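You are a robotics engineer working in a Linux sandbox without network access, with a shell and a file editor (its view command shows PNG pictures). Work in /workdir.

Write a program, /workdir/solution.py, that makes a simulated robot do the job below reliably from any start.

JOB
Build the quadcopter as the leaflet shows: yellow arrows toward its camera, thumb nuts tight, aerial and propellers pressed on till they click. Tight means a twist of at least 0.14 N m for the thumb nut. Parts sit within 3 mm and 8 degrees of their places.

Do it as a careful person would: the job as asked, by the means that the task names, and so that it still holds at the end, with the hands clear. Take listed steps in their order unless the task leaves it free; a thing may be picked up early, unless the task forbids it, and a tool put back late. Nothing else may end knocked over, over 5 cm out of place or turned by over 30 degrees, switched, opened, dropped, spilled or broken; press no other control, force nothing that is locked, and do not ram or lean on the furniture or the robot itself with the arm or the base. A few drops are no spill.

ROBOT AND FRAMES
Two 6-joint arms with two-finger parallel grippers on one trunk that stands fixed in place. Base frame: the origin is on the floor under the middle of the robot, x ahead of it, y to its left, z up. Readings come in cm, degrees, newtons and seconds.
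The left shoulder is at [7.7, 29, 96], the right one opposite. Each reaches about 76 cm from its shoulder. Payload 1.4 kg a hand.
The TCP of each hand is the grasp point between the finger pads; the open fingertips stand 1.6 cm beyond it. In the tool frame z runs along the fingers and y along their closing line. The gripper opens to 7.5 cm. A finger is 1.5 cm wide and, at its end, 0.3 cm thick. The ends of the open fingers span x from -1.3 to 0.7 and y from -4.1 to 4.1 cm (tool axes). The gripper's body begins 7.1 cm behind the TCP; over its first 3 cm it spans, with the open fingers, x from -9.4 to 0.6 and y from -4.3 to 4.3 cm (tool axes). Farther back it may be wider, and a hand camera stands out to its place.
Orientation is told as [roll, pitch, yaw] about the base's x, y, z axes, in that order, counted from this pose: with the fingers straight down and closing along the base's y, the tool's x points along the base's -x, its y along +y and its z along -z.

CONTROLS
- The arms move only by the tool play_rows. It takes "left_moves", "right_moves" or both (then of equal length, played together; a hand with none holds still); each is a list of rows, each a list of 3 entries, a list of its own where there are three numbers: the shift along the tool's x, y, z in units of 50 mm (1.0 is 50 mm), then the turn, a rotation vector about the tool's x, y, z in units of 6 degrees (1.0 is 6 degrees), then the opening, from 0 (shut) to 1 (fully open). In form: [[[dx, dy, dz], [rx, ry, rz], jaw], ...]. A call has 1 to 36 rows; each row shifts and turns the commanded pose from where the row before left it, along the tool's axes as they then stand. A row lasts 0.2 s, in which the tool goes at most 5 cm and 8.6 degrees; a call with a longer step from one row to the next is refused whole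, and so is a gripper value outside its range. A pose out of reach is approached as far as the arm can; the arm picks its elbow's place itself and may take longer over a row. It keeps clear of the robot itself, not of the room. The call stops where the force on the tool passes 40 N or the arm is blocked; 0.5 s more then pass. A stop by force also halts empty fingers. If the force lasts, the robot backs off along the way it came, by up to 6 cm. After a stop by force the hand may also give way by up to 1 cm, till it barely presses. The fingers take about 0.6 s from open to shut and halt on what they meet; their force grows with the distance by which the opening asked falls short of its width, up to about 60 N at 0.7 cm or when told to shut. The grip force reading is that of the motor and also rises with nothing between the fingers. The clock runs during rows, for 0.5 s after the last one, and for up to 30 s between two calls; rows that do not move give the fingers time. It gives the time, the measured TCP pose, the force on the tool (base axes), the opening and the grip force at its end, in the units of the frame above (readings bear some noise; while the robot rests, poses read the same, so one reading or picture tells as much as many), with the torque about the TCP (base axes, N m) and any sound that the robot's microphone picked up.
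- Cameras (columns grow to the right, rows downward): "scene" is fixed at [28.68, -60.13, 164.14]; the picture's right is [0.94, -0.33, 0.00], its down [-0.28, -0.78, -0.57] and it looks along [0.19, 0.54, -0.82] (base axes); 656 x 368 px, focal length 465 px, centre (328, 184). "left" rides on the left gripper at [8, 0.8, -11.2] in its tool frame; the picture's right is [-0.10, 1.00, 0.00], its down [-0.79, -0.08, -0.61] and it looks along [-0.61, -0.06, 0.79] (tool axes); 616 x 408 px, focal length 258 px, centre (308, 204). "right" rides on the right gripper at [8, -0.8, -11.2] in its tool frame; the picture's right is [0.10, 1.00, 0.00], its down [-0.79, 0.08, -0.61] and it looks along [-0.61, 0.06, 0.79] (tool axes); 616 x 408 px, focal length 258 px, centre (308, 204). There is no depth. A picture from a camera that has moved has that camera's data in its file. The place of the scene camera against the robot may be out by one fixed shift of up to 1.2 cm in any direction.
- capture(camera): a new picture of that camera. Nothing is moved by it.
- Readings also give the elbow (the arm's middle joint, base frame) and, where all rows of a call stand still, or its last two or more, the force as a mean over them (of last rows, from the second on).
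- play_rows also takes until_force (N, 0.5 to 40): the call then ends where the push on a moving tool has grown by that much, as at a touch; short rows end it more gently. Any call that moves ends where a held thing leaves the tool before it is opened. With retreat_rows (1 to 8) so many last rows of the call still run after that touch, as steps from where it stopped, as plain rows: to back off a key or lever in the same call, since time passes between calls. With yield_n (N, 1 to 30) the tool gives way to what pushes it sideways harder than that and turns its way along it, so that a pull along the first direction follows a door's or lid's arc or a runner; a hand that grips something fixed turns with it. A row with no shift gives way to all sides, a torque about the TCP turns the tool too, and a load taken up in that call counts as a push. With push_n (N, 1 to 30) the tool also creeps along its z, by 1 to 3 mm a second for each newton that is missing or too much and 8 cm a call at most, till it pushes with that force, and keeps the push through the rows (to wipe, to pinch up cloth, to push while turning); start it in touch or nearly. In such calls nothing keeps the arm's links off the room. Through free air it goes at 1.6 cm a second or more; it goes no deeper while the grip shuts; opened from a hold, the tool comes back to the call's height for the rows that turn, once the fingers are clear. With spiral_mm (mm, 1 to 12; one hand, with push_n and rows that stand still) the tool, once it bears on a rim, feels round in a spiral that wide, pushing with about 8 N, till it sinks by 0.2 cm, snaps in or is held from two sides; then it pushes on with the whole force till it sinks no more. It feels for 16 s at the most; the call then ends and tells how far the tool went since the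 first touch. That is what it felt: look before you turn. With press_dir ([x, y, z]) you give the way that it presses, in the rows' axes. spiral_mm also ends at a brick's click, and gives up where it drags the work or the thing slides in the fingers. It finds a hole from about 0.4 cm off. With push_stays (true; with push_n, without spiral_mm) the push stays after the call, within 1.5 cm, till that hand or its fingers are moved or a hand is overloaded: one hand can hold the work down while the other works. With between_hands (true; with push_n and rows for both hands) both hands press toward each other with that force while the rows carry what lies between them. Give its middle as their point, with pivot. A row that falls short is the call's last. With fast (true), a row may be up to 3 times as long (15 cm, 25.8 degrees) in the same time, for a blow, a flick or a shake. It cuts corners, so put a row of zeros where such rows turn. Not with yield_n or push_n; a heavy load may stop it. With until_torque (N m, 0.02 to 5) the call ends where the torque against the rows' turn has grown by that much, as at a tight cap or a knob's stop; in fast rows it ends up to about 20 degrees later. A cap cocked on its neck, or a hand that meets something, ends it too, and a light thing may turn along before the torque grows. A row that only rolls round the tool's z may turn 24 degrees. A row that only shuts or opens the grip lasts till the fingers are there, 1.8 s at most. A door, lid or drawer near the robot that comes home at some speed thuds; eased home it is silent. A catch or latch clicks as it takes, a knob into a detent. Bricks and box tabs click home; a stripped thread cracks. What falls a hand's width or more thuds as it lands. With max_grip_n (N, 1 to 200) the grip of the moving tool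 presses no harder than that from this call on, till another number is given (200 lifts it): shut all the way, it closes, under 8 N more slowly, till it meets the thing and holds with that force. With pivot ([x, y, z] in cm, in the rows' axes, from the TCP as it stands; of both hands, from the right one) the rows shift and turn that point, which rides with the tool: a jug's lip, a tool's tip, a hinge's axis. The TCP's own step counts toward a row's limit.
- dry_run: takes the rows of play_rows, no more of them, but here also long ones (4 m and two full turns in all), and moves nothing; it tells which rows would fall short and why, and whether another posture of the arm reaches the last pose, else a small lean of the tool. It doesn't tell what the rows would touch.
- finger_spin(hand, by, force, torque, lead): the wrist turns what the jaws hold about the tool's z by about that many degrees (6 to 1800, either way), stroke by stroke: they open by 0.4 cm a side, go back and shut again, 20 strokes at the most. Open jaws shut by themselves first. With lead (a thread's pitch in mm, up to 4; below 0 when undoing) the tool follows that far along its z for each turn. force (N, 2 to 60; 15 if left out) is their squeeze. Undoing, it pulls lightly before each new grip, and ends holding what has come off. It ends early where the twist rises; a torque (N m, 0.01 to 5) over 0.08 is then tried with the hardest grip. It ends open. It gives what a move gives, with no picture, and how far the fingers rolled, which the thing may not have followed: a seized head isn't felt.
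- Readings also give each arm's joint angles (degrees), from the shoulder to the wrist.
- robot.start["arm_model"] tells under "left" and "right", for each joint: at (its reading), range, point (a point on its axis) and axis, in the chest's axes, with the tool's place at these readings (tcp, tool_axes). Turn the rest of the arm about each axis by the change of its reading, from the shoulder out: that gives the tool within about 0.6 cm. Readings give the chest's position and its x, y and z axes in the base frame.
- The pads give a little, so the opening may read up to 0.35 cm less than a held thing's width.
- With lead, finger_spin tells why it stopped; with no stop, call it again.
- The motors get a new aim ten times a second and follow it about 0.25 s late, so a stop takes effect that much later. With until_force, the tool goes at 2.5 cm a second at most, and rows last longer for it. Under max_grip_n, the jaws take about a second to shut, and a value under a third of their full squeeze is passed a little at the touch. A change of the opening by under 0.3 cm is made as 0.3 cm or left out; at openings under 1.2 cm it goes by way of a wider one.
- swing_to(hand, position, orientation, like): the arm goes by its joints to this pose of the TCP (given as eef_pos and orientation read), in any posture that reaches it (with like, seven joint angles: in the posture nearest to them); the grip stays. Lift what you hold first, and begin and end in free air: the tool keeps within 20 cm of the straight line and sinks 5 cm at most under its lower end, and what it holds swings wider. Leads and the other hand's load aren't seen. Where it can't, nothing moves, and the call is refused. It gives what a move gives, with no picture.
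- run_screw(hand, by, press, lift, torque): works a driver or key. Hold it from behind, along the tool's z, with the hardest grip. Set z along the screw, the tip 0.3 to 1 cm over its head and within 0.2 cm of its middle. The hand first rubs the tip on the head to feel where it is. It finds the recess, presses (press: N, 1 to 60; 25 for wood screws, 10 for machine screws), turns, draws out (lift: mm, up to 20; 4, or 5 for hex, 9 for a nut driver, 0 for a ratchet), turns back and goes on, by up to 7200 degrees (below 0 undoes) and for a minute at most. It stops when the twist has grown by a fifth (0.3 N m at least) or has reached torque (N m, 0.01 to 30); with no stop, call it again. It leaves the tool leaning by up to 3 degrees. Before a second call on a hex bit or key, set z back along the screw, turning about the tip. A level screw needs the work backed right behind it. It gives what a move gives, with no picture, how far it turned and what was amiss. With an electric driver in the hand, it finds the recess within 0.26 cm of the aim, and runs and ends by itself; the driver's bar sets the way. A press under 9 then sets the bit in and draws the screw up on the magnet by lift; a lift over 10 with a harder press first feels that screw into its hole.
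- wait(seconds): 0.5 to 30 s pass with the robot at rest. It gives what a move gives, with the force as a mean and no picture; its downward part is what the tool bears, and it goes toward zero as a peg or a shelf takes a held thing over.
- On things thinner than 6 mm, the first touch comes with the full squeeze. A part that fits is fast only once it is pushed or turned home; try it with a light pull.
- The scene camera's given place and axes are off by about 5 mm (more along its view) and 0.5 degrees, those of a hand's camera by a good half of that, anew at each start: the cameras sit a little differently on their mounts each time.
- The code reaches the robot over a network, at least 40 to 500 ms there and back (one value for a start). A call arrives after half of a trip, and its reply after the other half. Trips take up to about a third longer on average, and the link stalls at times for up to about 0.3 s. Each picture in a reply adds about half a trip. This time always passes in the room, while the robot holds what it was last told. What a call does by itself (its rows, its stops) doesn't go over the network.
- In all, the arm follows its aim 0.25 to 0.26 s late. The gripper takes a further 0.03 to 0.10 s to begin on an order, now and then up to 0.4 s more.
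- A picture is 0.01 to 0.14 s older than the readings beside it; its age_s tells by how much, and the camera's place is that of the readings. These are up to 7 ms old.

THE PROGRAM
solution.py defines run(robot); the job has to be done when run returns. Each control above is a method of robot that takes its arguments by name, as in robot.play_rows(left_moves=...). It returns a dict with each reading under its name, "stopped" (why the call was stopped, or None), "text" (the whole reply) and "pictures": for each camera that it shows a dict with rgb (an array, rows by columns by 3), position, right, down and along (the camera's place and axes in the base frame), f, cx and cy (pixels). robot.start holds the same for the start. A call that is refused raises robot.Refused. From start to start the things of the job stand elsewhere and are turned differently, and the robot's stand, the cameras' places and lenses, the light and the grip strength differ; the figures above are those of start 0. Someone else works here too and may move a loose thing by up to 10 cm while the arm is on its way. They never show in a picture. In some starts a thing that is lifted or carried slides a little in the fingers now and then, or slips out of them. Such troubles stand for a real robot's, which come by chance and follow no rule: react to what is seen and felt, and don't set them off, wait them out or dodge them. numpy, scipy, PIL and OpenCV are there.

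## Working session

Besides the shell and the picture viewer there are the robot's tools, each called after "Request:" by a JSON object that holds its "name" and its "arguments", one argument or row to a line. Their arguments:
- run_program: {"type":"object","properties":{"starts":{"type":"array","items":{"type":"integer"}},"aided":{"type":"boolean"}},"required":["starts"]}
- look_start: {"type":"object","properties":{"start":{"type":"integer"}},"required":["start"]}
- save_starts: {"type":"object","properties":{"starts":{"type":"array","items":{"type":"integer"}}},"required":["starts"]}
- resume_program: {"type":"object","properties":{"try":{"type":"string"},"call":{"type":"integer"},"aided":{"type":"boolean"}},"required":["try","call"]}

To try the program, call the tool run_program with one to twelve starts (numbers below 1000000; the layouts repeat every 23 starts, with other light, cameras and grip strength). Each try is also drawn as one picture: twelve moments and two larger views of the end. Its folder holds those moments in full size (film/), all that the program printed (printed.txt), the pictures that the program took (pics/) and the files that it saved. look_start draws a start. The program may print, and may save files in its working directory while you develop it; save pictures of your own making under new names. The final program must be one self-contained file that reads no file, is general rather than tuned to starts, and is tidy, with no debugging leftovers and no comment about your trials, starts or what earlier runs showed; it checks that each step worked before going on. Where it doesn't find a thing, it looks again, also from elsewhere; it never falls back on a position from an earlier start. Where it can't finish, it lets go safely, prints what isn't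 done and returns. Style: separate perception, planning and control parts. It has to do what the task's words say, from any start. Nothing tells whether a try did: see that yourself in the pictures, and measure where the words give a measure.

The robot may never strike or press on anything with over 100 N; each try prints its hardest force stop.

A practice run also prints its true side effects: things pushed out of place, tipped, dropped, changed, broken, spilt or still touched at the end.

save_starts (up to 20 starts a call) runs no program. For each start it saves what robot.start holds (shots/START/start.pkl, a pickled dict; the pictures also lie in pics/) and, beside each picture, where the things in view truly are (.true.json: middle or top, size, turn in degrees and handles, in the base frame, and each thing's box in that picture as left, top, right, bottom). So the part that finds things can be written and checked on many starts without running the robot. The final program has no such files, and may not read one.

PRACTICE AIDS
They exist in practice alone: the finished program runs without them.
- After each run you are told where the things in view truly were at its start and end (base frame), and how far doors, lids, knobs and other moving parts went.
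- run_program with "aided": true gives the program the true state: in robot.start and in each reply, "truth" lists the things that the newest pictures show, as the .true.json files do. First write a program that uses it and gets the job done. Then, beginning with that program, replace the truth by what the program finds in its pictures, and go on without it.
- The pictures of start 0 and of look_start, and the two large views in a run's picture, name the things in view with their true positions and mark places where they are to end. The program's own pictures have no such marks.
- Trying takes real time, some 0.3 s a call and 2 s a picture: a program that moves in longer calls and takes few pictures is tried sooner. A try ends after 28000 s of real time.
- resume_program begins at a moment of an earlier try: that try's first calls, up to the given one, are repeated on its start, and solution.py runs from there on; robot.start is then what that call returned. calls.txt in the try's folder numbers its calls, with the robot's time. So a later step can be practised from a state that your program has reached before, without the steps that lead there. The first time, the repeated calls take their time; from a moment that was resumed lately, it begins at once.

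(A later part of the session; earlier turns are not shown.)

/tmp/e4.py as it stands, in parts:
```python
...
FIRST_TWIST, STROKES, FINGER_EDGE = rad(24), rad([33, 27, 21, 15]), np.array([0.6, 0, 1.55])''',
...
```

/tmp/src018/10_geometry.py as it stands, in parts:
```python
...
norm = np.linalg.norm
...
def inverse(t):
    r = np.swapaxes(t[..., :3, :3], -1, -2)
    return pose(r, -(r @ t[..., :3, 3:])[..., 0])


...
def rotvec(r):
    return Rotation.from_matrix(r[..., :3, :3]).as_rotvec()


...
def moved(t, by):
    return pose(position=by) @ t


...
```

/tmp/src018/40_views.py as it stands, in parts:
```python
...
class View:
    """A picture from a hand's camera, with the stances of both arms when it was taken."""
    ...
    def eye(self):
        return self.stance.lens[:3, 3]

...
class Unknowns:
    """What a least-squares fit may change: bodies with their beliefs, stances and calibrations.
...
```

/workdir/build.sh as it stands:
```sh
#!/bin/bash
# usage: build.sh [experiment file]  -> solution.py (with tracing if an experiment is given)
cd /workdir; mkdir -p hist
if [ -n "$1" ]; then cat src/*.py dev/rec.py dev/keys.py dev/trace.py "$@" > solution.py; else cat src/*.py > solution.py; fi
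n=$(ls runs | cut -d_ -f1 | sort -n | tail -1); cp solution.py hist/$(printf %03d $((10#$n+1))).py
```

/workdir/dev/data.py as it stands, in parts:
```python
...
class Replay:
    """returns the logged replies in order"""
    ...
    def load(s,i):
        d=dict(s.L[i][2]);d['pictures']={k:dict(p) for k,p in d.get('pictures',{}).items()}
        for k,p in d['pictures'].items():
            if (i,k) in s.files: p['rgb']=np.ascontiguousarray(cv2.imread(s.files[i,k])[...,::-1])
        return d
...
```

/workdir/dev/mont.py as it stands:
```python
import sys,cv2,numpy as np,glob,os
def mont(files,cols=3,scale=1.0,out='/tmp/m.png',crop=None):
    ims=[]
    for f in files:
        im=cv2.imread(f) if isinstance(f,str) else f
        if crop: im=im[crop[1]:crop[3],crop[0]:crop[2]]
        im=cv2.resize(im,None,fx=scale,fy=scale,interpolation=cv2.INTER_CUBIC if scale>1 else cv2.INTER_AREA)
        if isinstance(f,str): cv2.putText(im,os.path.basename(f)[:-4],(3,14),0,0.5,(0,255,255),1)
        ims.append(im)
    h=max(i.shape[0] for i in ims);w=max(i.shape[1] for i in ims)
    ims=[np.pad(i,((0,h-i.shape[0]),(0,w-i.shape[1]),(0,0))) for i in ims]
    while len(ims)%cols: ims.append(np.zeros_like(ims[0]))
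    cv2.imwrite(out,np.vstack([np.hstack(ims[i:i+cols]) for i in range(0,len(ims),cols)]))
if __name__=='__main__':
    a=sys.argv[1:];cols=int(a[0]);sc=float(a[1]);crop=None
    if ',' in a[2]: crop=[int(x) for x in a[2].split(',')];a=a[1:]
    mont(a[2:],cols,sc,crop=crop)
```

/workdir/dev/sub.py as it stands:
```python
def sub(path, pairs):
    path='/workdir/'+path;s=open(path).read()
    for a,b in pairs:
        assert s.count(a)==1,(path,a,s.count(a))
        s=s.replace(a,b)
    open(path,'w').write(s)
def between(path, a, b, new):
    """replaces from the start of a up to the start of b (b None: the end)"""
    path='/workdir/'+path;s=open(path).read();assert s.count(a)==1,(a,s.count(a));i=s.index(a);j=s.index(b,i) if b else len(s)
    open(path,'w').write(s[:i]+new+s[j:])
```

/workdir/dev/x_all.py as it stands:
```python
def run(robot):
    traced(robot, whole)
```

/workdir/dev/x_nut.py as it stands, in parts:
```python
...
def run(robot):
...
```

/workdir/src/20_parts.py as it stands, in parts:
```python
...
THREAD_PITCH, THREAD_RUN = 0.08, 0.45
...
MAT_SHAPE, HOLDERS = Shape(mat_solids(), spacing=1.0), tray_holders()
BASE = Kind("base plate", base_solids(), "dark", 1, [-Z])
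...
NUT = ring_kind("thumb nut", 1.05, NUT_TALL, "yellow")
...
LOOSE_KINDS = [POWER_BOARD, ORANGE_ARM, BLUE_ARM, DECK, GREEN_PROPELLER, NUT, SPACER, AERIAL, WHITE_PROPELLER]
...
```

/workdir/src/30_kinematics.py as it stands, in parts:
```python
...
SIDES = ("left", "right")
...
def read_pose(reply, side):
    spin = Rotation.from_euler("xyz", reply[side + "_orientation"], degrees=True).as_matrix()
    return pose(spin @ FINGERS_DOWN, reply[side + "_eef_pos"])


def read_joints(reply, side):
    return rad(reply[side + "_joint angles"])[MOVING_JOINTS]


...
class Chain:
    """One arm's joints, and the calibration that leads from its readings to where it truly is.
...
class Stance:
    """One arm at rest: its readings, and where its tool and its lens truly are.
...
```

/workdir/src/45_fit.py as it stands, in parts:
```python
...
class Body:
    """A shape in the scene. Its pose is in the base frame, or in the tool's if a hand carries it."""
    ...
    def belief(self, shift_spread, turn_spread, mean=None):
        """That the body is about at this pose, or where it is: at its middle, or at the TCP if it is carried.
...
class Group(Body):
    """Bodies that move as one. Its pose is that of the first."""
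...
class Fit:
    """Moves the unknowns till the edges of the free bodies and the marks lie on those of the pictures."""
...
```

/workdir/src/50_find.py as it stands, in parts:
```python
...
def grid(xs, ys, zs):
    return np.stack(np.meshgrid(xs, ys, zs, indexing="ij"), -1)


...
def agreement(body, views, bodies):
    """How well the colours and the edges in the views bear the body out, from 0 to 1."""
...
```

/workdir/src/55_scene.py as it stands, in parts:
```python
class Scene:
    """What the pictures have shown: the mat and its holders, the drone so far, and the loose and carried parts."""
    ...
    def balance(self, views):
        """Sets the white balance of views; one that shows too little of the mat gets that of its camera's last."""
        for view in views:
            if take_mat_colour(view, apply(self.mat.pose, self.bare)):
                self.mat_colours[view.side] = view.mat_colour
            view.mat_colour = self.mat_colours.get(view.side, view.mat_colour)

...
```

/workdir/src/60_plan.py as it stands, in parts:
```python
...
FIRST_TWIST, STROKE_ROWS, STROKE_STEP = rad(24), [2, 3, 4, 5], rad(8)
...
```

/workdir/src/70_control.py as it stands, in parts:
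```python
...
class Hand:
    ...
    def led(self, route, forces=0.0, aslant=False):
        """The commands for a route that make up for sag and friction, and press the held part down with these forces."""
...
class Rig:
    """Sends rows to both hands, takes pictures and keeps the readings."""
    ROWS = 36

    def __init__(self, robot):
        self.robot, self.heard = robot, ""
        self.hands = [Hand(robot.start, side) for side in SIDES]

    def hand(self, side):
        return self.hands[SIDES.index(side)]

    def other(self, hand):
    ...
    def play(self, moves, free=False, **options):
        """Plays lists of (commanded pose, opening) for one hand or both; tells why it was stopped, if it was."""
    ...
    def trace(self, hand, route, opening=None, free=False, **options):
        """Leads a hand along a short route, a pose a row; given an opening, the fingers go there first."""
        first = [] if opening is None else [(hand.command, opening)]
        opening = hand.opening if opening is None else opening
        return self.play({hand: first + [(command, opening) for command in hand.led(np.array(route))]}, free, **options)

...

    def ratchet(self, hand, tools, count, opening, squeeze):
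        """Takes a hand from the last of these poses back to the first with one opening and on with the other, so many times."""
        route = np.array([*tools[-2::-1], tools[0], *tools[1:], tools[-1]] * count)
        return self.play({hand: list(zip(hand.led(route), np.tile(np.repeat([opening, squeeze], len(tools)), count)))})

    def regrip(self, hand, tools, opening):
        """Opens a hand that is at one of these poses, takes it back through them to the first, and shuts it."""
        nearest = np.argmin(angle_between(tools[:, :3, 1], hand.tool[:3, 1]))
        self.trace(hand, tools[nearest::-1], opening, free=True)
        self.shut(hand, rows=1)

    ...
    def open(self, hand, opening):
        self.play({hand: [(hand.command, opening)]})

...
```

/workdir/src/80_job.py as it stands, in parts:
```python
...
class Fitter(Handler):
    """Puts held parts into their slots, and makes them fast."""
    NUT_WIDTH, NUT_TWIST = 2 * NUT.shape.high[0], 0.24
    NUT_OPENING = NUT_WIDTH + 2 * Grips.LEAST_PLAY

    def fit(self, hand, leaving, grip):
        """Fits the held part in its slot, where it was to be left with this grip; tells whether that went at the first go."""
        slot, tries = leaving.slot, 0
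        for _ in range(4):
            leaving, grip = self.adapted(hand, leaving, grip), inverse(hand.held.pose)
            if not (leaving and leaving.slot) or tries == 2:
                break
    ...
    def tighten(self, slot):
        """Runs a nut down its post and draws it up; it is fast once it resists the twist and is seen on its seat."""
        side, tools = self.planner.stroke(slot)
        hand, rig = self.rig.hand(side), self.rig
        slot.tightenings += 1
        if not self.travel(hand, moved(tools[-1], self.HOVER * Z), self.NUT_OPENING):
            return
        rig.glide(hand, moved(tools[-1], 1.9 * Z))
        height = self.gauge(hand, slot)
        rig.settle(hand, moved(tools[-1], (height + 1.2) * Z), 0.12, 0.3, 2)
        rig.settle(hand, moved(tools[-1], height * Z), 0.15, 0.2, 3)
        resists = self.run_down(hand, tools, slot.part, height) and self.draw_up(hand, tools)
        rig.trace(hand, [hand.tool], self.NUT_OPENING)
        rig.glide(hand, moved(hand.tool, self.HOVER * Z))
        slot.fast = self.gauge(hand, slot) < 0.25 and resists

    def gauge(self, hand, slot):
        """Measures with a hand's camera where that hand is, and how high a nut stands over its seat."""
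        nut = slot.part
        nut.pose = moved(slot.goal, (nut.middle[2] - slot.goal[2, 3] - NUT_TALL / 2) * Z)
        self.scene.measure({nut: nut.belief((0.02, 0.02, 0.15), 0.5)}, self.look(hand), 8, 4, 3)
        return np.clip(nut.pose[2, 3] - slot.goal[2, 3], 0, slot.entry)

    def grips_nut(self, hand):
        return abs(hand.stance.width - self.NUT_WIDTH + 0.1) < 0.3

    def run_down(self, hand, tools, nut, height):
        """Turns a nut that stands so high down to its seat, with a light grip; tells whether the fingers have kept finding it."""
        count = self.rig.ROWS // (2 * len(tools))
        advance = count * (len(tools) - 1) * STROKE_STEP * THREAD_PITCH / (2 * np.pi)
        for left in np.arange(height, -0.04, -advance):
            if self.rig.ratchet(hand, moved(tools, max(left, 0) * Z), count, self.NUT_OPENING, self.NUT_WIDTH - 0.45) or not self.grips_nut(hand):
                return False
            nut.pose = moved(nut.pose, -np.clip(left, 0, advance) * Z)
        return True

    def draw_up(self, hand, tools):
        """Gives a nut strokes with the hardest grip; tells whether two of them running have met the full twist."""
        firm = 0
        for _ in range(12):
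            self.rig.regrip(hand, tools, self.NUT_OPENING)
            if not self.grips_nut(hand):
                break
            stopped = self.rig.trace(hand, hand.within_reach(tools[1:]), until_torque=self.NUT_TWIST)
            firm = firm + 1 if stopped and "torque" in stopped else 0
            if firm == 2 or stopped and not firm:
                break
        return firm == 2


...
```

```bash
cd /workdir && cat > /tmp/e.py <<'E'
exec(open('/workdir/dev/sub.py').read())
between('src/70_control.py','    def ratchet(','    def regrip(','''    def ratchet(self, hand, tools, opening, squeeze):
        """Swings a hand from the last of these poses back to the first with one opening and on with the other, over and over."""
        first, middle, last = tools[[0, len(tools) // 2, -1]]
        route = np.array([middle, first, first, middle, last, last] * self.STROKES)
        return self.play({hand: list(zip(hand.led(route), ([opening] * 3 + [squeeze] * 3) * self.STROKES))}, fast=True)

''')
sub('src/70_control.py',[("    ROWS = 36\n","    ROWS, STROKES = 36, 6\n")])
between('src/80_job.py','    def run_down(','    def draw_up(','''    def run_down(self, hand, tools, nut, height):
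        """Turns a nut that stands so high down to its seat, with a light grip; tells whether the fingers have kept finding it."""
        advance = self.NUT_FOLLOWS * self.rig.STROKES * (len(tools) - 1) * STROKE_STEP * THREAD_PITCH / (2 * np.pi)
        for left in np.arange(height, -0.04, -advance):
            if self.rig.ratchet(hand, moved(tools, max(left, 0) * Z), self.NUT_OPENING, self.NUT_WIDTH - 0.45) or not self.grips_nut(hand):
                return False
            nut.pose = moved(nut.pose, -np.clip(left, 0, advance) * Z)
            if hand.twist > 0.8 * self.NUT_TWIST:
                break
        return True

''')
sub('src/80_job.py',[("    NUT_WIDTH, NUT_TWIST = 2 * NUT.shape.high[0], 0.24\n","    NUT_WIDTH, NUT_TWIST, NUT_FOLLOWS = 2 * NUT.shape.high[0], 0.24, 0.9\n"),
("""        height = self.gauge(hand, slot)
""","""        height = max(self.gauge(hand, slot), THREAD_RUN * (slot.tightenings == 1))
""")])
E
python3 /tmp/e.py; cat src/55_scene.py; cat dev/trace.py
```

```text
class Scene:
    """What the pictures have shown: the mat and its holders, the drone so far, and the loose and carried parts."""
    FAINT, DOUBTFUL, CONVINCING = 0.06, 0.09, 0.22

    def __init__(self, views, chains):
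        self.chains = list(chains.values())
        calibrate_on_features(views, chains)
        self.mat, self.holders, self.built, self.loose, self.carried = find_mat(views), [], [], [], []
        self.bare = grid(np.arange(-16, 17.0), np.arange(-41, 42.0), [0]).reshape(-1, 3)
        self.mat_colours = {}
        self.balance(views)
        Fit(views, self.bodies, Unknowns({self.mat: self.mat.belief(1.5, 2)}, [], [])).run(30, 24, 14, 8)
        self.calibrate(views, 8, 4)
        self.holders = [Body(shape, self.mat.pose @ at) for shape, at in HOLDERS]
        evidence = self.evidence(views)
        self.built = find(BASE, 1, evidence, views, self.bodies, lifts=[0])
        evidence.explain(*self.built)
        self.find_missing(evidence, views)
        self.calibrate(views, 4, 3)
        for base in self.built:
            base.pose = shift(*base.pose[:3, 3]) @ turn(Z, heading(base.pose[:3, 0]))

    @property
    def bodies(self):
        return [self.mat, *self.holders, *self.built, *self.loose, *self.carried]

    def missing(self, kind):
        return kind.count - sum(body.kind is kind for body in self.bodies)

    def balance(self, views):
        """Sets the white balance of views; one that shows too little of the mat gets that of its camera's last."""
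        for view in views:
            if take_mat_colour(view, apply(self.mat.pose, self.bare)):
                self.mat_colours[view.side] = view.mat_colour
            view.mat_colour = self.mat_colours.get(view.side, view.mat_colour)

    def calibrate(self, views, *reaches):
        """Fits the arms' calibration and all bodies at once, with the mat level at its height."""
        level = shift(*self.mat.pose[:2, 3], MAT_TOP) @ turn(Z, heading(self.mat.pose[:3, 0]))
        beliefs = {body: body.belief(0.5, 10) for body in self.bodies}
        beliefs[self.mat] = level, np.diag(np.array([3, 3, 0.005, 1e-4, 1e-4, 0.1]) ** -2)
        Fit(views, self.bodies, Unknowns(beliefs, [view.stance for view in views], self.chains)).run(*reaches)

    def evidence(self, views):
        """What the views show on and round the mat, besides the bodies that are known."""
        corners = apply(self.mat.pose, self.mat.shape.corners)
        evidence = Evidence(views, (*corners.min(0)[:2] - [4, 8], MAT_TOP - 0.2), (*corners.max(0)[:2] + 8, MAT_TOP + 4.6))
        evidence.explain(*self.bodies[1:])
        return evidence

    def find_missing(self, evidence, views, *ways_of_lying):
        """Adds the missing parts that the views show: first those that stand out, then fainter ones."""
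        for evidence.least in (0.2, 0.1):
            for kind in filter(self.missing, LOOSE_KINDS):
                for part in find(kind, self.missing(kind), evidence, views, self.bodies, *ways_of_lying):
                    self.loose.append(part)
                    evidence.explain(part)

    def review(self, views):
        """Fits the loose parts that these views show well, and forgets those that they don't bear out."""
        for part in list(self.loose):
            best = views_of(part, views, self.bodies, 4, 1 / 60)
            if len(best) > 1 and self.refit(part, best, 0.3) < self.DOUBTFUL:
                self.loose.remove(part)

    def search(self, views):
        """Looks for the missing parts as they may lie on and round the mat."""
        self.review(views)
        self.find_missing(self.evidence(views), views)

    def search_near(self, views, place):
        """Looks for the missing parts round a place, where they may also lie aslant or on the drone."""
        self.review(views)
        top = max(apply(body.pose, body.shape.high)[2] for body in self.built) if norm(place - self.built[0].middle) < 25 else MAT_TOP + 1.6
        evidence = Evidence(views, (*place[:2] - 18, MAT_TOP - 0.2), (*place[:2] + 18, top + 4))
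        evidence.explain(*self.bodies[1:])
        tilts = [np.eye(4), *(turn(axis, rad(22)) for axis in (X, -X, Y, -Y))]
        self.find_missing(evidence, views, np.arange(-0.5, min(top - MAT_TOP, 7.2), 0.45), tilts)

    def best_fit(self, part, poses, views, shift_spread, turn_spread):
        """Fits a part from each of these poses and keeps the fit that agrees best; tells how well that is."""
        fits = []
        for part.pose in poses:
            Fit(views, self.bodies, Unknowns({part: part.belief(shift_spread, turn_spread)}, [], [])).run(round(6 + 25 * np.max(shift_spread)), 7, 4)
            fits.append((agreement(part, views, self.bodies), part.pose))
        score, part.pose = max(fits, key=lambda fit: fit[0])
        return score

    def refit(self, part, views, spread):
        """Fits a lying part, which is taken to have rolled or gone far only if that agrees clearly better; tells how well it agrees."""
        before, spin = part.pose, 40 * spread / part.shape.radius
        score = self.best_fit(part, [before], views, (0.55 * spread, 0.55 * spread, 0.15), (3, 3, spin))
        others = part.kind.rolled(before) if score < self.CONVINCING or part.kind in PROPELLERS else []
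        if score < self.CONVINCING:
            others += [moved(before, 1.5 * spread * np.array([a, b, 0])) for a, b in [(0, 0), *CORNERS]]
        if others:
            near, rival = part.pose, self.best_fit(part, others, views, (spread, spread, 0.1), (3, 3, spin))
            if rival > 1.25 * score + 0.03:
                return rival
            part.pose = near
        return score

    def relocate(self, views):
        """Follows the mat with all that lies on it, and the drone, if the views show that they have been pushed."""
        for bodies, marks in (([self.mat, *self.holders, *self.loose], 1 + len(self.holders)), (self.built, 5)):
            whole, marked = Group(bodies), Group(bodies[:marks])
            before = whole.pose
            Fit(views, self.bodies, Unknowns({marked: marked.belief((1.5, 1.5, 0.2), (2, 2, 5))}, [], [])).run(22, 14, 8, 4)
            found, marked.pose = marked.pose, before
            if norm((found - before)[:3, 3]) > 0.4 or norm(rotvec(inverse(before) @ found)) > rad(2):
                whole.pose = found

    def measure(self, beliefs, views, *reaches):
        """Fits parts together with the stances of the arms, by the drone as it stands; tells how well each agrees."""
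        stances = [stance for view in views for stance in view.stances.values()]
        Fit(views, self.bodies, Unknowns(beliefs, stances, []), self.built).run(*reaches)
        return [agreement(part, views, self.bodies) for part in beliefs]

    def find_in_hand(self, part, views):
        """Tries whether a carried part has slid or swung far between the pads; tells if the views clearly show that."""
        before, to_beat, pads = part.pose, max(agreement(part, views, self.bodies), 0.12) + 0.07, np.array([0, 0, 0.9])
        slides = [shift(x, 0, z) for x, z in ((0, 0), (0.6, 0), (-0.6, 0), (0, 0.6))]
        swings = turn(Y, rad([10, -10, 20, -20, 35, -35, 55, -55, 80, -80]), pads)
        spins = [] if part.kind.is_round else turn(part.pose[:3, 2], rad([12, -12, 30, -30]), pads)
        if self.best_fit(part, np.array([*slides, *swings, *spins]) @ before, views, (0.3, 0.06, 0.3), (3, 8, 3)) < to_beat:
            part.pose = before
        return part.pose is not before


# ---- development only
import time as _time, re, types
np.set_printoptions(linewidth=200, suppress=True, precision=2)
_B = [None]
def _t(): return "%6.1f #%d" % (getattr(_B[0].rig, "reply", {}).get("clock", 0), len(_B[0].rig.robot.log) - 1)
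def _f(T): return '(%.1f,%.1f,%.1f) L%.0f b%.0f' % (*T[:3, 3], np.degrees(np.arctan2(-T[2, 0], -T[2, 2])), np.degrees(heading(np.cross(T[:3, 1], Z))))
def _e(a, b): return np.array2string(twist_between(a, b) * [10, 10, 10, 57.3, 57.3, 57.3], precision=1)
LOG = []
def say(*a): LOG.append(re.sub(r'(?<=\S) +', ' ', _t() + ' ' + ' '.join(map(str, a))))
def _wrap(cls, name, after=None, before=None):
    inner = getattr(cls, name)
    def call(self, *a, **k):
        state = before(self, *a, **k) if before else None
        r = inner(self, *a, **k)
        if after: after(self, r, state, *a, **k)
        return r
    setattr(cls, name, call)
_wrap(Handler, "take", lambda s, r, st, h, m: say("  taken", r, "w %.2f/%.2f" % (h.stance.width, m.width), _e(inverse(m.grip), h.held.pose) if h.held else ""),
      lambda s, h, m: say("MOVE", m.taking.part.kind.name, m.side, _f(m.taking.pose @ m.grip), "->", _f(m.leaving.pose @ m.grip), m.leaving.slot.name if m.leaving.slot else "spot", "cost %.1f" % m.cost))
_wrap(Rig, "press", lambda s, r, st, h, P, f, *a, **k: say("      press", len(P), "%.0f" % np.max(f), "part", _e(P[-1], h.part_pose if h.held else h.tool), "F", h.force, (r or "")[:60]))
_wrap(Scene, "refit", lambda s, r, st, p, v, sp: (sp != 0.3 or r < 0.25) and say("    refit", p.kind.name, "%.2f" % r, _e(st, p.pose)), lambda s, p, v, sp: p.pose)
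_wrap(Scene, "find_in_hand", lambda s, r, st, p, v: r and say("  IN HAND", _e(st, p.pose), "%.2f" % agreement(p, v, s.bodies)), lambda s, p, v: p.pose)
_wrap(Scene, "measure", lambda s, r, st, b, v, *re: say("    measure", np.array(r), *[_e(a, p.pose) for a, p in zip(st, b)], "fix", *[_e(np.eye(4), x.stance.fix) for x in v[:2]]), lambda s, b, v, *re: [p.pose for p in b])
_wrap(Rig, "glide", lambda s, r, st, h, t, *a, **k: say("      glide", st, "miss", _e(t, h.tool), "F", h.force, (r or "")[:60]), lambda s, h, t, *a, **k: _e(h.tool, t))
def _told(s, reply, moving):
    s.reply = reply
    for l in reply["text"].splitlines():
        if l.split(":")[0].replace("left", "").replace("right", "").strip() not in ("clock", "_eef_pos", "_orientation", "_ft_force", "_moment", "_width", "_gripper_force", "_joint angles", "_elbow", "_mean force", "chest position", "chest axes", "joints allow a turn about the tool's z of", "truth") and "stops so far" not in l: say("  !!", l[:200])
_wrap(Rig, "_take", None, _told)
_wrap(Handler, "travel", lambda s, r, st, h, g, *a: say("    travel" if r else "  !! travel", h.side, r, _e(g, h.tool), "other", _f(s.rig.other(h).tool)) if s.scene else None)
_wrap(Handler, "adapted", lambda s, r, st, h, l, g: r is not l and say("  ADAPTED", _e(inverse(g), h.held.pose), r and (r.slot.name if r.slot else "spot"), r and _f(r.pose @ inverse(h.held.pose))))
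_wrap(Handler, "set_aside", None, lambda s, h: say("  SET ASIDE"))
_wrap(Handler, "lose", None, lambda s, p: say("  LOST", p.kind.name, p.middle))
_wrap(Fitter, "engage", lambda s, r, st, h, l: say("  engaged", r))
_wrap(Fitter, "holds_fast", lambda s, r, st, h: say("  fast", r))
_wrap(Fitter, "lower", lambda s, r, st, h, l: say("  lowered", r, _e(l.pose, h.part_pose)))
def _stroked(s, r, st, h, route, *a, **k):
    if "until_torque" in k: say("     stroke %.2f w %.2f" % (h.twist, h.stance.width), st, _e(route[-1], h.tool), (r or "")[:20])
_wrap(Rig, "trace", _stroked, lambda s, h, route, *a, **k: "start %.2f" % h.twist)
_wrap(Hand, "take", lambda s, r, st, reply: setattr(s, "force", np.array(reply[s.side + "_ft_force"])))
_wrap(Fitter, "gauge", lambda s, r, st, h, slot: say("  GAUGE %.2f" % r))
_wrap(Rig, "ratchet", lambda s, r, st, h, t, *a: say("     ratchet %.2f w %.2f" % (h.twist, h.stance.width), _e(t[-1], h.tool), "F", h.force, (r or "")[:40]))
_wrap(Planner, "stroke", lambda s, r, st, slot: say("  TURN", r[0], _f(r[1][0]), _f(r[1][-1]), "room", s.scene.chains[SIDES.index(r[0])].room(r[1][[0, -1]])))
_wrap(Scene, "relocate", lambda s, r, st, v: (norm(st[0] - s.mat.pose) + norm(st[1] - s.built[0].pose) > 1e-3) and say("  RELOCATED", _e(st[0], s.mat.pose), _e(st[1], s.built[0].pose)), lambda s, v: (s.mat.pose, s.built[0].pose))
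_wrap(Fitter, "tighten", lambda s, r, st, slot: say("TIGHT", slot.name, slot.fast, _e(slot.goal, slot.part.pose) if slot.part else ""))
_wrap(Fitter, "confirm", lambda s, r, st, slots, v: [say("  IN PLACE" if x.part else "NOT IN PLACE", x.name, _e(x.goal, p.pose), "%.2f" % a) for x, (p, a) in zip(slots, st)], lambda s, slots, v: [(x.part, agreement(x.part, v, s.scene.bodies)) for x in slots])
_wrap(Builder, "inspect", lambda s, r, st, step: say("INSPECTED", s.checked, r))
_wrap(Builder, "adopt", lambda s, r, st, step: [say("ADOPTED", x.name) for x, p in zip(step, st) if x.part is not p], lambda s, step: [x.part for x in step])
_wrap(Rig, "regain", None, lambda s, h: say("  !! REGAIN", h.side, _e(h.command, h.stance.read)))
_wrap(Handler, "search", None, lambda s, *a: say("  SEARCH", *a))
_wrap(Planner, "next_move", lambda s, r, st, steps: r is None and say("NO MOVE"))
_wrap(Fitter, "leave", lambda s, r, st, h, l: l.slot.part and say("FITTED", l.slot.name, l.slot.fast))
_loose = lambda s, *a: list(s.loose)
def _searched(s, r, st, v, *a): say("  SEARCHED", *a, "gone", [p.kind.name for p in st if p not in s.loose], "found", [(p.kind.name, p.middle, round(p.pose[2, 2], 2), round(agreement(p, views_of(p, v, s.bodies, 6), s.bodies), 2)) for p in s.loose if p not in st], "missing", [(k.name, s.missing(k)) for k in LOOSE_KINDS if s.missing(k)])
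_wrap(Scene, "search", _searched, _loose); _wrap(Scene, "search_near", _searched, _loose)
def truth(b, name):
    out = []
    for n, kw, d in b.rig.robot.log[-3:]:
        out += [t for t in d.get("truth", []) if name in t["name"] and t["centre"][2] > 78.5 and t not in out]
    return out
def start_number(robot):
    key = np.r_[robot.start["left_eef_pos"], robot.start["right_eef_pos"], robot.start["pictures"]["scene"]["position"]]
    return int(np.argmin(norm(np.array(START_KEYS) - key, axis=1)))
def traced(robot, body):
    robot = robot if isinstance(robot, Recorder) else Recorder(robot)
    b = _B[0] = Builder(robot)
    try:
        body(b)
    except Exception:
        LOG.append(traceback.format_exc()); print(LOG[-1][-200:])
    finally:
        robot.dump(); pickle.dump(POINTS, open("points.pkl", "wb")); pickle.dump(SNAPS, open("snaps.pkl", "wb")); open("trace.txt", "w").write("\n".join(LOG) + "\n")
SNAPS = {}
_SHAPES = {id(k.shape): k.name for k in LOOSE_KINDS + [BASE]} | {id(MAT_SHAPE): "mat"} | {id(s): k for k, (s, _) in enumerate(HOLDERS)}
def _mark(s, r, st, *hands):
    for k, v in enumerate(r): v.call = len(s.robot.log) - len(r) + k
_wrap(Rig, "look", _mark)
def _snap(s, r, st, *a):
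    for v in s.views:
        if hasattr(v, "call"):
            SNAPS[v.call] = dict(side=v.side, mat=v.mat_colour, stances={k: (x.tool, x.lens, x.width) for k, x in v.stances.items()}, free=[s.bodies.index(b) for b in s.unknowns.beliefs if b in s.bodies],
                                 bodies=[(_SHAPES[id(b.shape)], b.pose, b.carrier) for b in s.bodies])
_wrap(Fit, "run", _snap)
POINTS = {}
def checkpoint(b):
    sc, log = b.scene, b.rig.robot.log
    pack = lambda B: [(x.kind.name, x.pose, x.carrier) for x in B]
    POINTS[len(log) - 1] = dict(start=log[0][2], reply={k: v for k, v in b.rig.reply.items() if k != "pictures"}, mat=sc.mat.pose, holders=[x.pose for x in sc.holders],
        built=pack(sc.built), loose=pack(sc.loose), carried=pack(sc.carried), colours=sc.mat_colours,
        hands=[(h.chain.calibration.copy(), h.command, h.sag.copy(), h.opening, h.stance.fix, h.grip) for h in b.rig.hands],
        held=[h.held_width for h in b.rig.hands], fast=[(s.fast, s.tightenings) for step in b.steps for s in step], checked=b.checked,
        slots=[sc.built.index(s.part) if s.part else None for step in b.steps for s in step])
def restore(b, P):
    kinds = {k.name: k for k in LOOSE_KINDS + [BASE]}
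    unpack = lambda B: [Body(kinds[n].shape, p, c, kinds[n]) for n, p, c in B]
    sc = b.scene = Scene.__new__(Scene)
    sc.mat, sc.holders = Body(MAT_SHAPE, P["mat"]), [Body(s, p) for (s, _), p in zip(HOLDERS, P["holders"])]
    sc.built, sc.loose, sc.carried, sc.mat_colours = unpack(P["built"]), unpack(P["loose"]), unpack(P["carried"]), P["colours"]
    sc.bare, sc.chains = grid(np.arange(-16, 17.0), np.arange(-41, 42.0), [0]).reshape(-1, 3), [h.chain for h in b.rig.hands]
    b.rig.reply = P["reply"]
    for h, v in zip(b.rig.hands, P["hands"]):
        h.chain.calibration, h.command, h.sag, h.opening, h.stance.fix, h.grip = v
        h.take(P["reply"]); h.held = next((x for x in sc.carried if x.carrier == h.side), None)
    b.planner, b.steps = Planner(sc), leaflet_steps(sc.built[0])
    for s, k in zip([s for step in b.steps for s in step], P["slots"]): s.part = None if k is None else sc.built[k]
    for s, k in zip([s for step in b.steps for s in step], P.get("fast", [])): s.fast, s.tightenings = k
    for h, w in zip(b.rig.hands, P.get("held", [])): h.held_width = w
    b.checked = P.get("checked", sum(all(s.part for s in step) for step in b.steps))
def resumed(robot, body):
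    import base64
    P = pickle.loads(base64.b64decode(POINT))
    robot = Recorder(robot); robot.start = P["start"]; robot.log[0] = ("start", {}, P["start"])
    traced(robot, lambda b: (restore(b, P), body(b)))
class _Late(Exception): pass
LIMIT = [2600]
def _late(s, *a, **k):
    if getattr(s, "reply", {}).get("clock", 0) > LIMIT[0]: raise _Late()
_wrap(Rig, "play", None, _late)
_wrap(Builder, "guarded", lambda s, r, st, a: checkpoint(s))
def whole(b):
    if b.steps or b.begin():
        say("BEGUN", [(k.name, b.scene.missing(k)) for k in LOOSE_KINDS if b.scene.missing(k)]); checkpoint(b)
        b.build()
    say("END", b.undone()); print("undone:", b.undone())
def until(b, slots):
    for _ in range(5):
        b.guarded(b.empty_hands)
        if slots[0].part: return
        b.guarded(lambda: b.carry_out(b.planner.next_move([slots])))
```

```bash
cd /workdir && cat dev/env.py dev/data.py dev/show.py | head -90; grep -n "class Group" -A22 src/*.py | head -40; grep -c INSPECTED runs/018_start*/trace.txt | tr '\n' ' '; nproc
```

```text
import glob,pickle,sys,os,time
os.environ['OPENBLAS_NUM_THREADS']='1'
for _f in sorted(glob.glob('/workdir/src/*.py')): exec(compile(open(_f).read(),_f,'exec'))
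np.set_printoptions(linewidth=200,suppress=True,precision=2)
sys.path.insert(0,'/workdir/dev')
from mont import mont
def mkstance(chain,d,pic=None):
    k=chain.side
    return Stance(chain,lens_pose(pic)@inverse(chain.mount) if pic is not None else read_pose(d,k),read_joints(d,k),d[k+'_width'])
def mkview(ch,side,pic,d,other=None):
    st={k:mkstance(ch[k],d if k==side or other is None else other,pic if k==side else None) for k in SIDES if k==side or other is not None or k+'_eef_pos' in d}
    v=View(pic,side,st);set_mat(v);return v
def set_mat(v):
    g=np.stack(np.meshgrid(np.arange(38,70,1.),np.arange(-35,38,1.),[75.]),-1).reshape(-1,3)
    uv,z=v.project(g);ok=v.covers(uv)&(z>1);uv=uv[ok].astype(int);uv=uv[v.clear_of_hand()[uv[:,1],uv[:,0]]>0]
    if len(uv)>50: v.mat_colour=np.median(v.rgb[uv[:,1],uv[:,0]],0).astype(np.float32)
def load_views(s,extra=True):
    st,out=pickle.load(open(f'/workdir/runs/005_start{s}/cal.pkl','rb'))
    ch={k:Chain(st,k) for k in SIDES};cal=pickle.load(open(f'/workdir/runs/005_start{s}/calib.pkl','rb'))
    for k in SIDES: ch[k].calibration=np.r_[cal[k],np.zeros(6)]
    V=[mkview(ch,o['side'],o['pic'],o['d']) for o in out]
    if s==0 and extra:
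        last=None
        for d in pickle.load(open('/workdir/runs/004_start0/log.pkl','rb'))[2:]:
            if 'clock' in d: last=d
            else:
                for k,p in d['pictures'].items(): V.append(mkview(ch,k,p,last))
        for o in pickle.load(open('/workdir/runs/006_start0/x.pkl','rb'))[1]: V.append(mkview(ch,o['side'],o['pic'],o['d']))
    return st,ch,V
def section(view,o,a,b,ra,rb,k=50,gamma=0.7):
    """warp picture on the plane o+s*a+t*b"""
    s=np.arange(ra[0],ra[1],1/k);t=np.arange(rb[1],rb[0],-1/k)
    P=np.asarray(o)+s[None,:,None]*a+t[:,None,None]*b;uv,_=view.project(P)
    im=cv2.remap(view.rgb[...,::-1].copy(),uv[...,0].astype(np.float32),uv[...,1].astype(np.float32),cv2.INTER_CUBIC)
    im=(255*(im/255.)**gamma).astype(np.uint8)
    for x in range(math.ceil(ra[0]),math.ceil(ra[1])):
        for y in range(math.ceil(rb[0]),math.ceil(rb[1])):
            cv2.drawMarker(im,(int((x-ra[0])*k),int((rb[1]-y)*k)),(255,0,255) if x and y else (0,255,0),cv2.MARKER_CROSS,5)
    return im
def best_views(V,p,d,n=1,w=1.0):
    sc=[]
    for i,v in enumerate(V):
        uv,z=v.project(np.asarray(p,float));r=v.eye-p
        ok=v.covers(uv,35) and z>0 and (uv[1]<125 or abs(uv[0]-308)>200 or (abs(uv[0]-308)>130 and uv[1]<170))
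        sc.append(-1e9 if not ok else -np.log(z)-w*2*angle_between(r,d))
    return [V[i] for i in np.argsort(sc)[::-1][:n]]
def overlay(view,bodies,show,size=460,gamma=0.75,pad=1.05,draw=True,box=None):
    """zoomed crop round show[0] with the outlines of show"""
    stage=Stage(view,bodies);show=[b for b in show] or stage.fingers
    uv,_=view.project(apply(show[0].seen_at(view),show[0].shape.corners))
    c=(uv.min(0)+uv.max(0))/2;h=min(np.ptp(uv,axis=0).max()/2*pad+3,300)
    if box is not None: c,h=np.array(box[:2],float),box[2]
    k=size/2/h;M=np.array([[k,0,size/2-k*c[0]],[0,k,size/2-k*c[1]]])
    im=cv2.warpAffine(view.rgb[...,::-1].copy(),M,(size,size),flags=cv2.INTER_CUBIC);im=(255*(im/255.)**gamma).astype(np.uint8)
    for b in show if draw else []:
        o=Outline(stage,b,2)
        if not len(o.rows): continue
        _,g,t=o.misses(0.8)
        for p,n,tt in zip(o.pixels@M[:,:2].T+M[:,2],o.across,t):
            d=np.array([-n[1],n[0]])*min(k*.5,3);cv2.line(im,tuple(((p-d)*16).astype(int)),tuple(((p+d)*16).astype(int)),(0,255,0) if tt>.4 else (255,0,255),1,cv2.LINE_AA,4)
    return im
class Replay:
    """returns the logged replies in order"""
    class Refused(Exception): pass
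    def __init__(s,folder):
        s.folder=folder;s.L=pickle.load(open(f'{folder}/log.pkl','rb'));s.i=0;s.files={}
        for k in SIDES:
            fs=sorted(glob.glob(f'{folder}/pics/*_{k}.png'),key=lambda f:int(os.path.basename(f).split('_')[0]))
            calls=[i for i,(n,kw,d) in enumerate(s.L) if k in d.get('pictures',{})]
            s.files.update({(i,k):f for i,f in zip(calls[::-1],fs[::-1])})
        s.start=s.load(0)
    def load(s,i):
        d=dict(s.L[i][2]);d['pictures']={k:dict(p) for k,p in d.get('pictures',{}).items()}
        for k,p in d['pictures'].items():
            if (i,k) in s.files: p['rgb']=np.ascontiguousarray(cv2.imread(s.files[i,k])[...,::-1])
        return d
    def __getattr__(s,name):
        if name.startswith('_'): raise AttributeError(name)
        def call(**kw):
            s.i+=1
            assert s.L[s.i][0]==name,(s.i,name,s.L[s.i][0])
            return s.load(s.i)
        return call
def survey_views(folder):
    r=Replay(folder);rig=Rig(r);V=[]
    for k in range(12):
        d=r.play_rows()
        for h in rig.hands: h.take(d)
        V+=rig.look(*rig.hands)
    return r,{h.side:h.chain for h in rig.hands},V
src/45_fit.py:33:class Group(Body):
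src/45_fit.py-34-    """Bodies that move as one. Its pose is that of the first."""
src/45_fit.py-35-
src/45_fit.py-36-    def __init__(self, bodies):
src/45_fit.py-37-        self.bodies, self.shape, self.carrier = list(bodies), bodies[0].shape, None
src/45_fit.py-38-
src/45_fit.py-39-    @property
src/45_fit.py-40-    def members(self):
src/45_fit.py-41-        return self.bodies
src/45_fit.py-42-
src/45_fit.py-43-    @property
src/45_fit.py-44-    def pose(self):
src/45_fit.py-45-        return self.bodies[0].pose
src/45_fit.py-46-
src/45_fit.py-47-    @pose.setter
src/45_fit.py-48-    def pose(self, at):
src/45_fit.py-49-        step = at @ inverse(self.pose)
src/45_fit.py-50-        for body in self.bodies:
src/45_fit.py-51-            body.pose = step @ body.pose
src/45_fit.py-52-
src/45_fit.py-53-
src/45_fit.py-54-def hand_bodies(stance):
src/45_fit.py-55-    fingers = [Body(shape, shift(y=side * stance.width / 2), stance.side) for shape, side in zip(FINGERS, (1, -1))]
runs/018_start23/trace.txt:2 runs/018_start24/trace.txt:10 runs/018_start25/trace.txt:8 runs/018_start26/trace.txt:6 runs/018_start28/trace.txt:7 runs/018_start29/trace.txt:6 runs/018_start30/trace.txt:4 runs/018_start31/trace.txt:4 runs/018_start32/trace.txt:6 runs/018_start34/trace.txt:9 2
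```

```bash
cd /workdir && cat > /tmp/rel.py <<'E'
exec(open('/workdir/dev/env.py').read());exec(open('/workdir/dev/data.py').read())
import re
KIND={k.name:k for k in LOOSE_KINDS+[BASE]}
def scene_at(P,start):
    unpack=lambda B:[Body(KIND[n].shape,p,c,KIND[n]) for n,p,c in B]
    sc=Scene.__new__(Scene)
    sc.mat,sc.holders=Body(MAT_SHAPE,P["mat"]),[Body(s,p) for (s,_),p in zip(HOLDERS,P["holders"])]
    sc.built,sc.loose,sc.carried,sc.mat_colours=unpack(P["built"]),unpack(P["loose"]),unpack(P["carried"]),P["colours"]
    sc.bare=grid(np.arange(-16,17.0),np.arange(-41,42.0),[0]).reshape(-1,3)
    return sc
def views_at(r,P,calls):
    ch={k:Chain(r.start,k) for k in SIDES}
    for k,v in zip(SIDES,P['hands']): ch[k].calibration=v[0]
    V=[];st=None;last=None
    for c in calls:
        j=max(i for i in range(c) if 'clock' in r.L[i][2] and r.L[i][0]!='capture')
        if j!=last:
            d=r.L[j][2];st={k:Stance(ch[k],read_pose(d,k),read_joints(d,k),d[k+'_width'],np.eye(4)) for k in SIDES};last=j
        (side,pic),=r.load(c)['pictures'].items()
        V.append(View(pic,side,st))
    return ch,V
if __name__=='__main__':
  for f in sys.argv[1:]:
    r=Replay(f);PP=pickle.load(open(f+'/points.pkl','rb'))
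    for m in re.findall(r'#(\d+) INSPECTED (\d)',open(f+'/trace.txt').read())[::2]:
        c=int(m[0]);calls=[i for i in range(c-7,c+1) if r.L[i][0]=='capture'][-4:]
        if len(calls)<4 or r.L[c][0]!='capture': continue
        P=PP[max(k for k in PP if k<calls[0])];sc=scene_at(P,r.start);ch,V=views_at(r,P,calls);sc.chains=list(ch.values());sc.balance(V)
        out=[]
        for bodies,marks in (([sc.mat,*sc.holders,*sc.loose],1+len(sc.holders)),(sc.built,5)):
            for push in (np.zeros(3),np.array([0.7,-0.8,0])):
                g=Group(bodies[:marks]);true=g.pose;g.pose=before=moved(true,push)
                a0=np.mean([agreement(b,V,sc.bodies) for b in g.bodies])
                Fit(V,sc.bodies,Unknowns({g:g.belief((1.5,1.5,0.2),(2,2,5))},[],[])).run(22,14,8,4)
                a1=np.mean([agreement(b,V,sc.bodies) for b in g.bodies])
                out.append('%4.1fmm %.1fd %.2f>%.2f'%(10*norm((g.pose-true)[:3,3]),np.degrees(norm(rotvec(inverse(true)@g.pose))),a0,a1));g.pose=true
        print(f[-2:],m,' | '.join(out),flush=True)
E
(python3 /tmp/rel.py runs/018_start2[345689] > /tmp/a.txt 2>&1 & python3 /tmp/rel.py runs/018_start3[0124] > /tmp/b.txt 2>&1; wait); cat /tmp/a.txt /tmp/b.txt | cut -c1-160
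```

```text
Traceback (most recent call last):
  File "/tmp/rel.py", line 34, in <module>
    Fit(V,sc.bodies,Unknowns({g:g.belief((1.5,1.5,0.2),(2,2,5))},[],[])).run(22,14,8,4)
    ~~~~~~~~~~~~~~~~~~~~~~~~~~~~~~~~~~~~~~~~~~~~~~~~~~~~~~~~~~~~~~~~~~~~~~~~^^^^^^^^^^^
  File "/workdir/src/45_fit.py", line 183, in run
    self._step(tolerance)
    ~~~~~~~~~~^^^^^^^^^^^
  File "/workdir/src/45_fit.py", line 206, in _step
    self.unknowns.solve(normal, right)
    ~~~~~~~~~~~~~~~~~~~^^^^^^^^^^^^^^^
  File "/workdir/src/40_views.py", line 116, in solve
    for thing, information, way in self.priors():
                                   ~~~~~~~~~~~^^
  File "/workdir/src/40_views.py", line 108, in priors
    yield body, information, offset(body.pose, mean)
                             ~~~~~~^^^^^^^^^^^^^^^^^
  File "/workdir/src/10_geometry.py", line 84, in offset
    return np.concatenate([d[..., :3, 3], rotvec(d)], -1)
                                          ~~~~~~^^^
  File "/workdir/src/10_geometry.py", line 73, in rotvec
    return Rotation.from_matrix(r[..., :3, :3]).as_rotvec()
           ~~~~~~~~~~~~~~~~~~~~^^^^^^^^^^^^^^^^
  File "scipy/spatial/transform/_rotation.pyx", line 1143, in scipy.spatial.transform._rotation.Rotation.from_matrix
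ValueError: Non-positive determinant (left-handed or null coordinate frame) in rotation matrix 0: [[-1.01e+23 -1.29e+25 -6.12e+22]
 [-8.07e+24 -1.03e+27 -4.88e+24]
 [ 1.67e+22  2.13e+24  1.01e+22]].
Traceback (most recent call last):
  File "/tmp/rel.py", line 34, in <module>
    Fit(V,sc.bodies,Unknowns({g:g.belief((1.5,1.5,0.2),(2,2,5))},[],[])).run(22,14,8,4)
    ~~~~~~~~~~~~~~~~~~~~~~~~~~~~~~~~~~~~~~~~~~~~~~~~~~~~~~~~~~~~~~~~~~~~~~~~^^^^^^^^^^^
  File "/workdir/src/45_fit.py", line 183, in run
    self._step(tolerance)
    ~~~~~~~~~~^^^^^^^^^^^
  File "/workdir/src/45_fit.py", line 206, in _step
    self.unknowns.solve(normal, right)
    ~~~~~~~~~~~~~~~~~~~^^^^^^^^^^^^^^^
  File "/workdir/src/40_views.py", line 116, in solve
    for thing, information, way in self.priors():
                                   ~~~~~~~~~~~^^
  File "/workdir/src/40_views.py", line 108, in priors
    yield body, information, offset(body.pose, mean)
                             ~~~~~~^^^^^^^^^^^^^^^^^
  File "/workdir/src/10_geometry.py", line 84, in offset
    return np.concatenate([d[..., :3, 3], rotvec(d)], -1)
                                          ~~~~~~^^^
  File "/workdir/src/10_geometry.py", line 73, in rotvec
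    return Rotation.from_matrix(r[..., :3, :3]).as_rotvec()
           ~~~~~~~~~~~~~~~~~~~~^^^^^^^^^^^^^^^^
  File "scipy/spatial/transform/_rotation.pyx", line 1143, in scipy.spatial.transform._rotation.Rotation.from_matrix
ValueError: Non-positive determinant (left-handed or null coordinate frame) in rotation matrix 0: [[-3.09e+134  4.62e+134 -4.36e+136]
 [ 2.92e+134 -4.36e+134  4.12e+136]
 [-5.23e+136  7.81e+136 -7.38e+138]].
```

```bash
cd /workdir && grep -n "Group" src/*.py; cat > /tmp/e.py <<'E'
exec(open('/workdir/dev/sub.py').read())
sub('src/45_fit.py',[("""        self.bodies, self.shape, self.carrier = list(bodies), bodies[0].shape, None
""","""        self.bodies, self.shape, self.carrier = list(bodies), bodies[0].shape, None
        self.places = [np.eye(4)] + [inverse(self.pose) @ body.pose for body in bodies[1:]]
"""),("""        step = at @ inverse(self.pose)
        for body in self.bodies:
            body.pose = step @ body.pose
""","""        for body, place in zip(self.bodies, self.places):
            body.pose = at @ place
""")])
E
python3 /tmp/e.py; (python3 /tmp/rel.py runs/018_start2[345689] > /tmp/a.txt 2>&1 & python3 /tmp/rel.py runs/018_start3[0124] > /tmp/b.txt 2>&1; wait); cat /tmp/a.txt /tmp/b.txt | cut -c1-160
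```

```text
src/45_fit.py:33:class Group(Body):
src/55_scene.py:108:            whole, marked = Group(bodies), Group(bodies[:marks])
23 ('228', '0')  2.5mm 0.3d 0.16>0.19 |  2.5mm 0.3d 0.04>0.19 |  2.0mm 0.2d 0.19>0.25 |  2.0mm 0.2d 0.05>0.25
24 ('282', '0')  1.4mm 0.2d 0.14>0.15 |  1.4mm 0.1d 0.06>0.15 |  1.4mm 0.2d 0.21>0.25 |  1.4mm 0.2d 0.07>0.25
24 ('442', '1')  1.4mm 0.5d 0.15>0.20 |  1.4mm 0.6d 0.04>0.20 |  1.6mm 0.3d 0.15>0.19 |  1.6mm 0.3d 0.05>0.19
24 ('543', '1')  0.9mm 0.1d 0.14>0.16 |  0.9mm 0.1d 0.05>0.16 |  1.3mm 0.3d 0.19>0.22 |  1.3mm 0.3d 0.04>0.22
24 ('798', '3')  1.5mm 0.2d 0.17>0.19 |  1.6mm 0.2d 0.06>0.19 |  1.9mm 0.6d 0.17>0.21 |  1.9mm 0.6d 0.03>0.21
25 ('210', '0')  0.6mm 0.1d 0.19>0.20 |  0.6mm 0.1d 0.05>0.20 |  0.5mm 0.2d 0.28>0.29 |  0.5mm 0.2d 0.08>0.29
25 ('468', '1')  1.4mm 0.2d 0.12>0.14 |  1.4mm 0.2d 0.03>0.14 |  1.3mm 0.2d 0.17>0.17 |  1.3mm 0.2d 0.04>0.17
25 ('534', '3')  1.1mm 0.1d 0.19>0.22 |  1.1mm 0.1d 0.05>0.22 |  2.1mm 0.8d 0.17>0.22 |  2.1mm 0.8d 0.04>0.22
26 ('308', '0')  1.7mm 0.1d 0.17>0.19 |  1.7mm 0.1d 0.05>0.19 |  1.3mm 0.8d 0.27>0.30 |  1.3mm 0.8d 0.07>0.30
26 ('467', '2')  1.3mm 0.2d 0.21>0.26 |  1.3mm 0.2d 0.08>0.26 |  1.6mm 0.3d 0.23>0.25 |  1.6mm 0.3d 0.06>0.25
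26 ('1284', '4')  0.9mm 0.2d 0.20>0.24 |  0.9mm 0.2d 0.07>0.24 |  0.9mm 1.8d 0.17>0.26 |  0.9mm 1.8d 0.05>0.26
28 ('287', '0')  0.7mm 0.1d 0.18>0.19 |  0.8mm 0.2d 0.02>0.19 |  1.2mm 0.2d 0.22>0.27 |  1.2mm 0.2d 0.04>0.27
28 ('429', '1')  0.8mm 0.2d 0.14>0.15 |  0.8mm 0.2d 0.03>0.15 |  1.7mm 0.5d 0.17>0.18 |  1.7mm 0.5d 0.04>0.18
28 ('574', '2')  0.9mm 0.2d 0.17>0.19 |  0.9mm 0.2d 0.04>0.19 |  1.2mm 0.8d 0.16>0.17 |  1.2mm 0.8d 0.05>0.18
28 ('730', '3')  0.9mm 0.1d 0.16>0.17 |  0.9mm 0.1d 0.03>0.17 |  1.3mm 1.0d 0.12>0.14 |  2.0mm 1.4d 0.05>0.12
29 ('230', '0')  3.6mm 0.2d 0.14>0.20 |  3.6mm 0.2d 0.04>0.20 |  3.5mm 0.4d 0.15>0.27 |  3.5mm 0.4d 0.05>0.27
29 ('344', '1')  1.5mm 0.1d 0.14>0.20 |  1.5mm 0.1d 0.06>0.20 |  1.8mm 0.7d 0.16>0.21 |  1.8mm 0.7d 0.04>0.21
29 ('515', '2')  2.5mm 0.4d 0.10>0.12 |  2.4mm 0.4d 0.02>0.12 |  1.8mm 0.5d 0.16>0.23 |  1.8mm 0.5d 0.04>0.22
30 ('188', '0')  2.1mm 0.2d 0.21>0.27 |  2.1mm 0.2d 0.05>0.27 |  2.8mm 0.2d 0.16>0.21 |  2.8mm 0.2d 0.05>0.21
30 ('331', '1')  1.4mm 0.3d 0.20>0.25 |  1.5mm 0.3d 0.06>0.25 |  1.3mm 0.3d 0.19>0.21 |  1.3mm 0.3d 0.06>0.21
31 ('298', '0')  1.6mm 0.1d 0.17>0.23 |  1.6mm 0.1d 0.04>0.23 |  1.2mm 0.1d 0.24>0.27 |  1.2mm 0.1d 0.07>0.27
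31 ('484', '2')  1.6mm 0.3d 0.16>0.20 |  1.6mm 0.3d 0.03>0.20 |  2.3mm 0.4d 0.15>0.27 |  2.3mm 0.4d 0.03>0.27
32 ('222', '0')  1.1mm 0.2d 0.20>0.23 |  1.1mm 0.2d 0.04>0.23 |  1.4mm 0.5d 0.21>0.24 |  1.4mm 0.5d 0.05>0.24
32 ('480', '1')  0.6mm 0.3d 0.22>0.25 |  0.6mm 0.3d 0.05>0.25 |  0.7mm 0.2d 0.23>0.24 |  0.7mm 0.2d 0.04>0.24
32 ('643', '2')  1.3mm 0.2d 0.25>0.28 |  1.2mm 0.2d 0.05>0.28 |  1.9mm 0.3d 0.17>0.22 |  1.9mm 0.3d 0.04>0.22
34 ('244', '0')  1.2mm 0.3d 0.14>0.17 |  1.2mm 0.3d 0.03>0.17 |  2.1mm 0.2d 0.18>0.26 |  2.1mm 0.2d 0.06>0.26
34 ('351', '1')  2.4mm 0.3d 0.18>0.23 |  2.4mm 0.3d 0.04>0.23 |  2.0mm 0.3d 0.15>0.23 |  2.0mm 0.3d 0.05>0.22
34 ('540', '1')  1.2mm 0.2d 0.23>0.24 |  1.2mm 0.2d 0.05>0.24 |  1.7mm 0.4d 0.22>0.25 |  1.7mm 0.4d 0.05>0.25
34 ('659', '2')  2.1mm 0.2d 0.17>0.19 |  2.1mm 0.2d 0.04>0.19 |  1.9mm 0.2d 0.21>0.28 |  1.9mm 0.2d 0.06>0.28
34 ('933', '3')  1.7mm 0.4d 0.16>0.25 |  1.7mm 0.4d 0.04>0.25 |  2.5mm 0.7d 0.14>0.17 |  2.4mm 0.7d 0.03>0.17
```

```bash
cd /workdir && sed -i 's/norm((found - before)\[:3, 3\]) > 0.4 or norm(rotvec(inverse(before) @ found)) > rad(2)/norm((found - before)[:3, 3]) > 0.5 or norm(rotvec(inverse(before) @ found)) > rad(3)/' src/55_scene.py && ./build.sh dev/x_all.py && cat /tmp/m2.py && time (python3 /tmp/m2.py 3 2>&1 | tail -5 | cut -c1-200)
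```

```text
# runs the built solution.py against the replayed survey + kinematic mock, as a smoke test
import sys,pickle,glob,os
os.environ['OPENBLAS_NUM_THREADS']='1'
os.chdir('/tmp');exec(open('/workdir/solution.py').read());exec(open('/workdir/dev/data.py').read())
src=open('/workdir/dev/mock.py').read();exec(src[src.index('class Mock'):src.index('def mocked')])
n=int(sys.argv[1]);m=Mock(n)
def _begin(b):
    ch,V,sc=load_scene(n)
    for h in b.rig.hands: h.chain.calibration=ch[h.side].calibration;h.stance.refresh()
    sc.chains=[h.chain for h in b.rig.hands];sc.built[0].pose=shift(*sc.built[0].pose[:3,3])@turn(Z,heading(sc.built[0].pose[:3,0]))
    b.scene=sc;b.planner=Planner(sc);b.steps=leaflet_steps(sc.built[0]);sc.carried=[];sc.mat_colours={};b.go_home();return True
Builder.begin=_begin
exec(src[src.index('agreement=lambda'):])
run(m);print('\n'.join(l for l in LOG if len(sys.argv)>2 or 'MOVE' in l or 'Trace' in l or 'False' in l));print(m.clock,m.worst)
1149.6 #763 MOVE green propeller right (48.5,-29.3,77.1) L-10 b87 -> (44.7,-37.0,77.0) L-10 b-42 spot cost 15.8
1173.7 #779 MOVE green propeller right (43.5,-38.2,77.0) L-40 b-132 -> (44.7,-17.2,82.4) L50 b15 front left green propeller cost 7.4
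1206.8 #804 MOVE white propeller right (59.5,-45.9,77.2) L41 b41 -> (51.6,-35.1,77.1) L35 b-11 spot cost 18.0
1226.7 #820 MOVE white propeller right (52.2,-36.9,77.1) L-35 b-101 -> (44.8,0.7,82.3) L55 b45 front right white propeller cost 7.6
1265.499999999998 []
real	1m17.982s
user	1m16.815s
sys	0m1.156s
```

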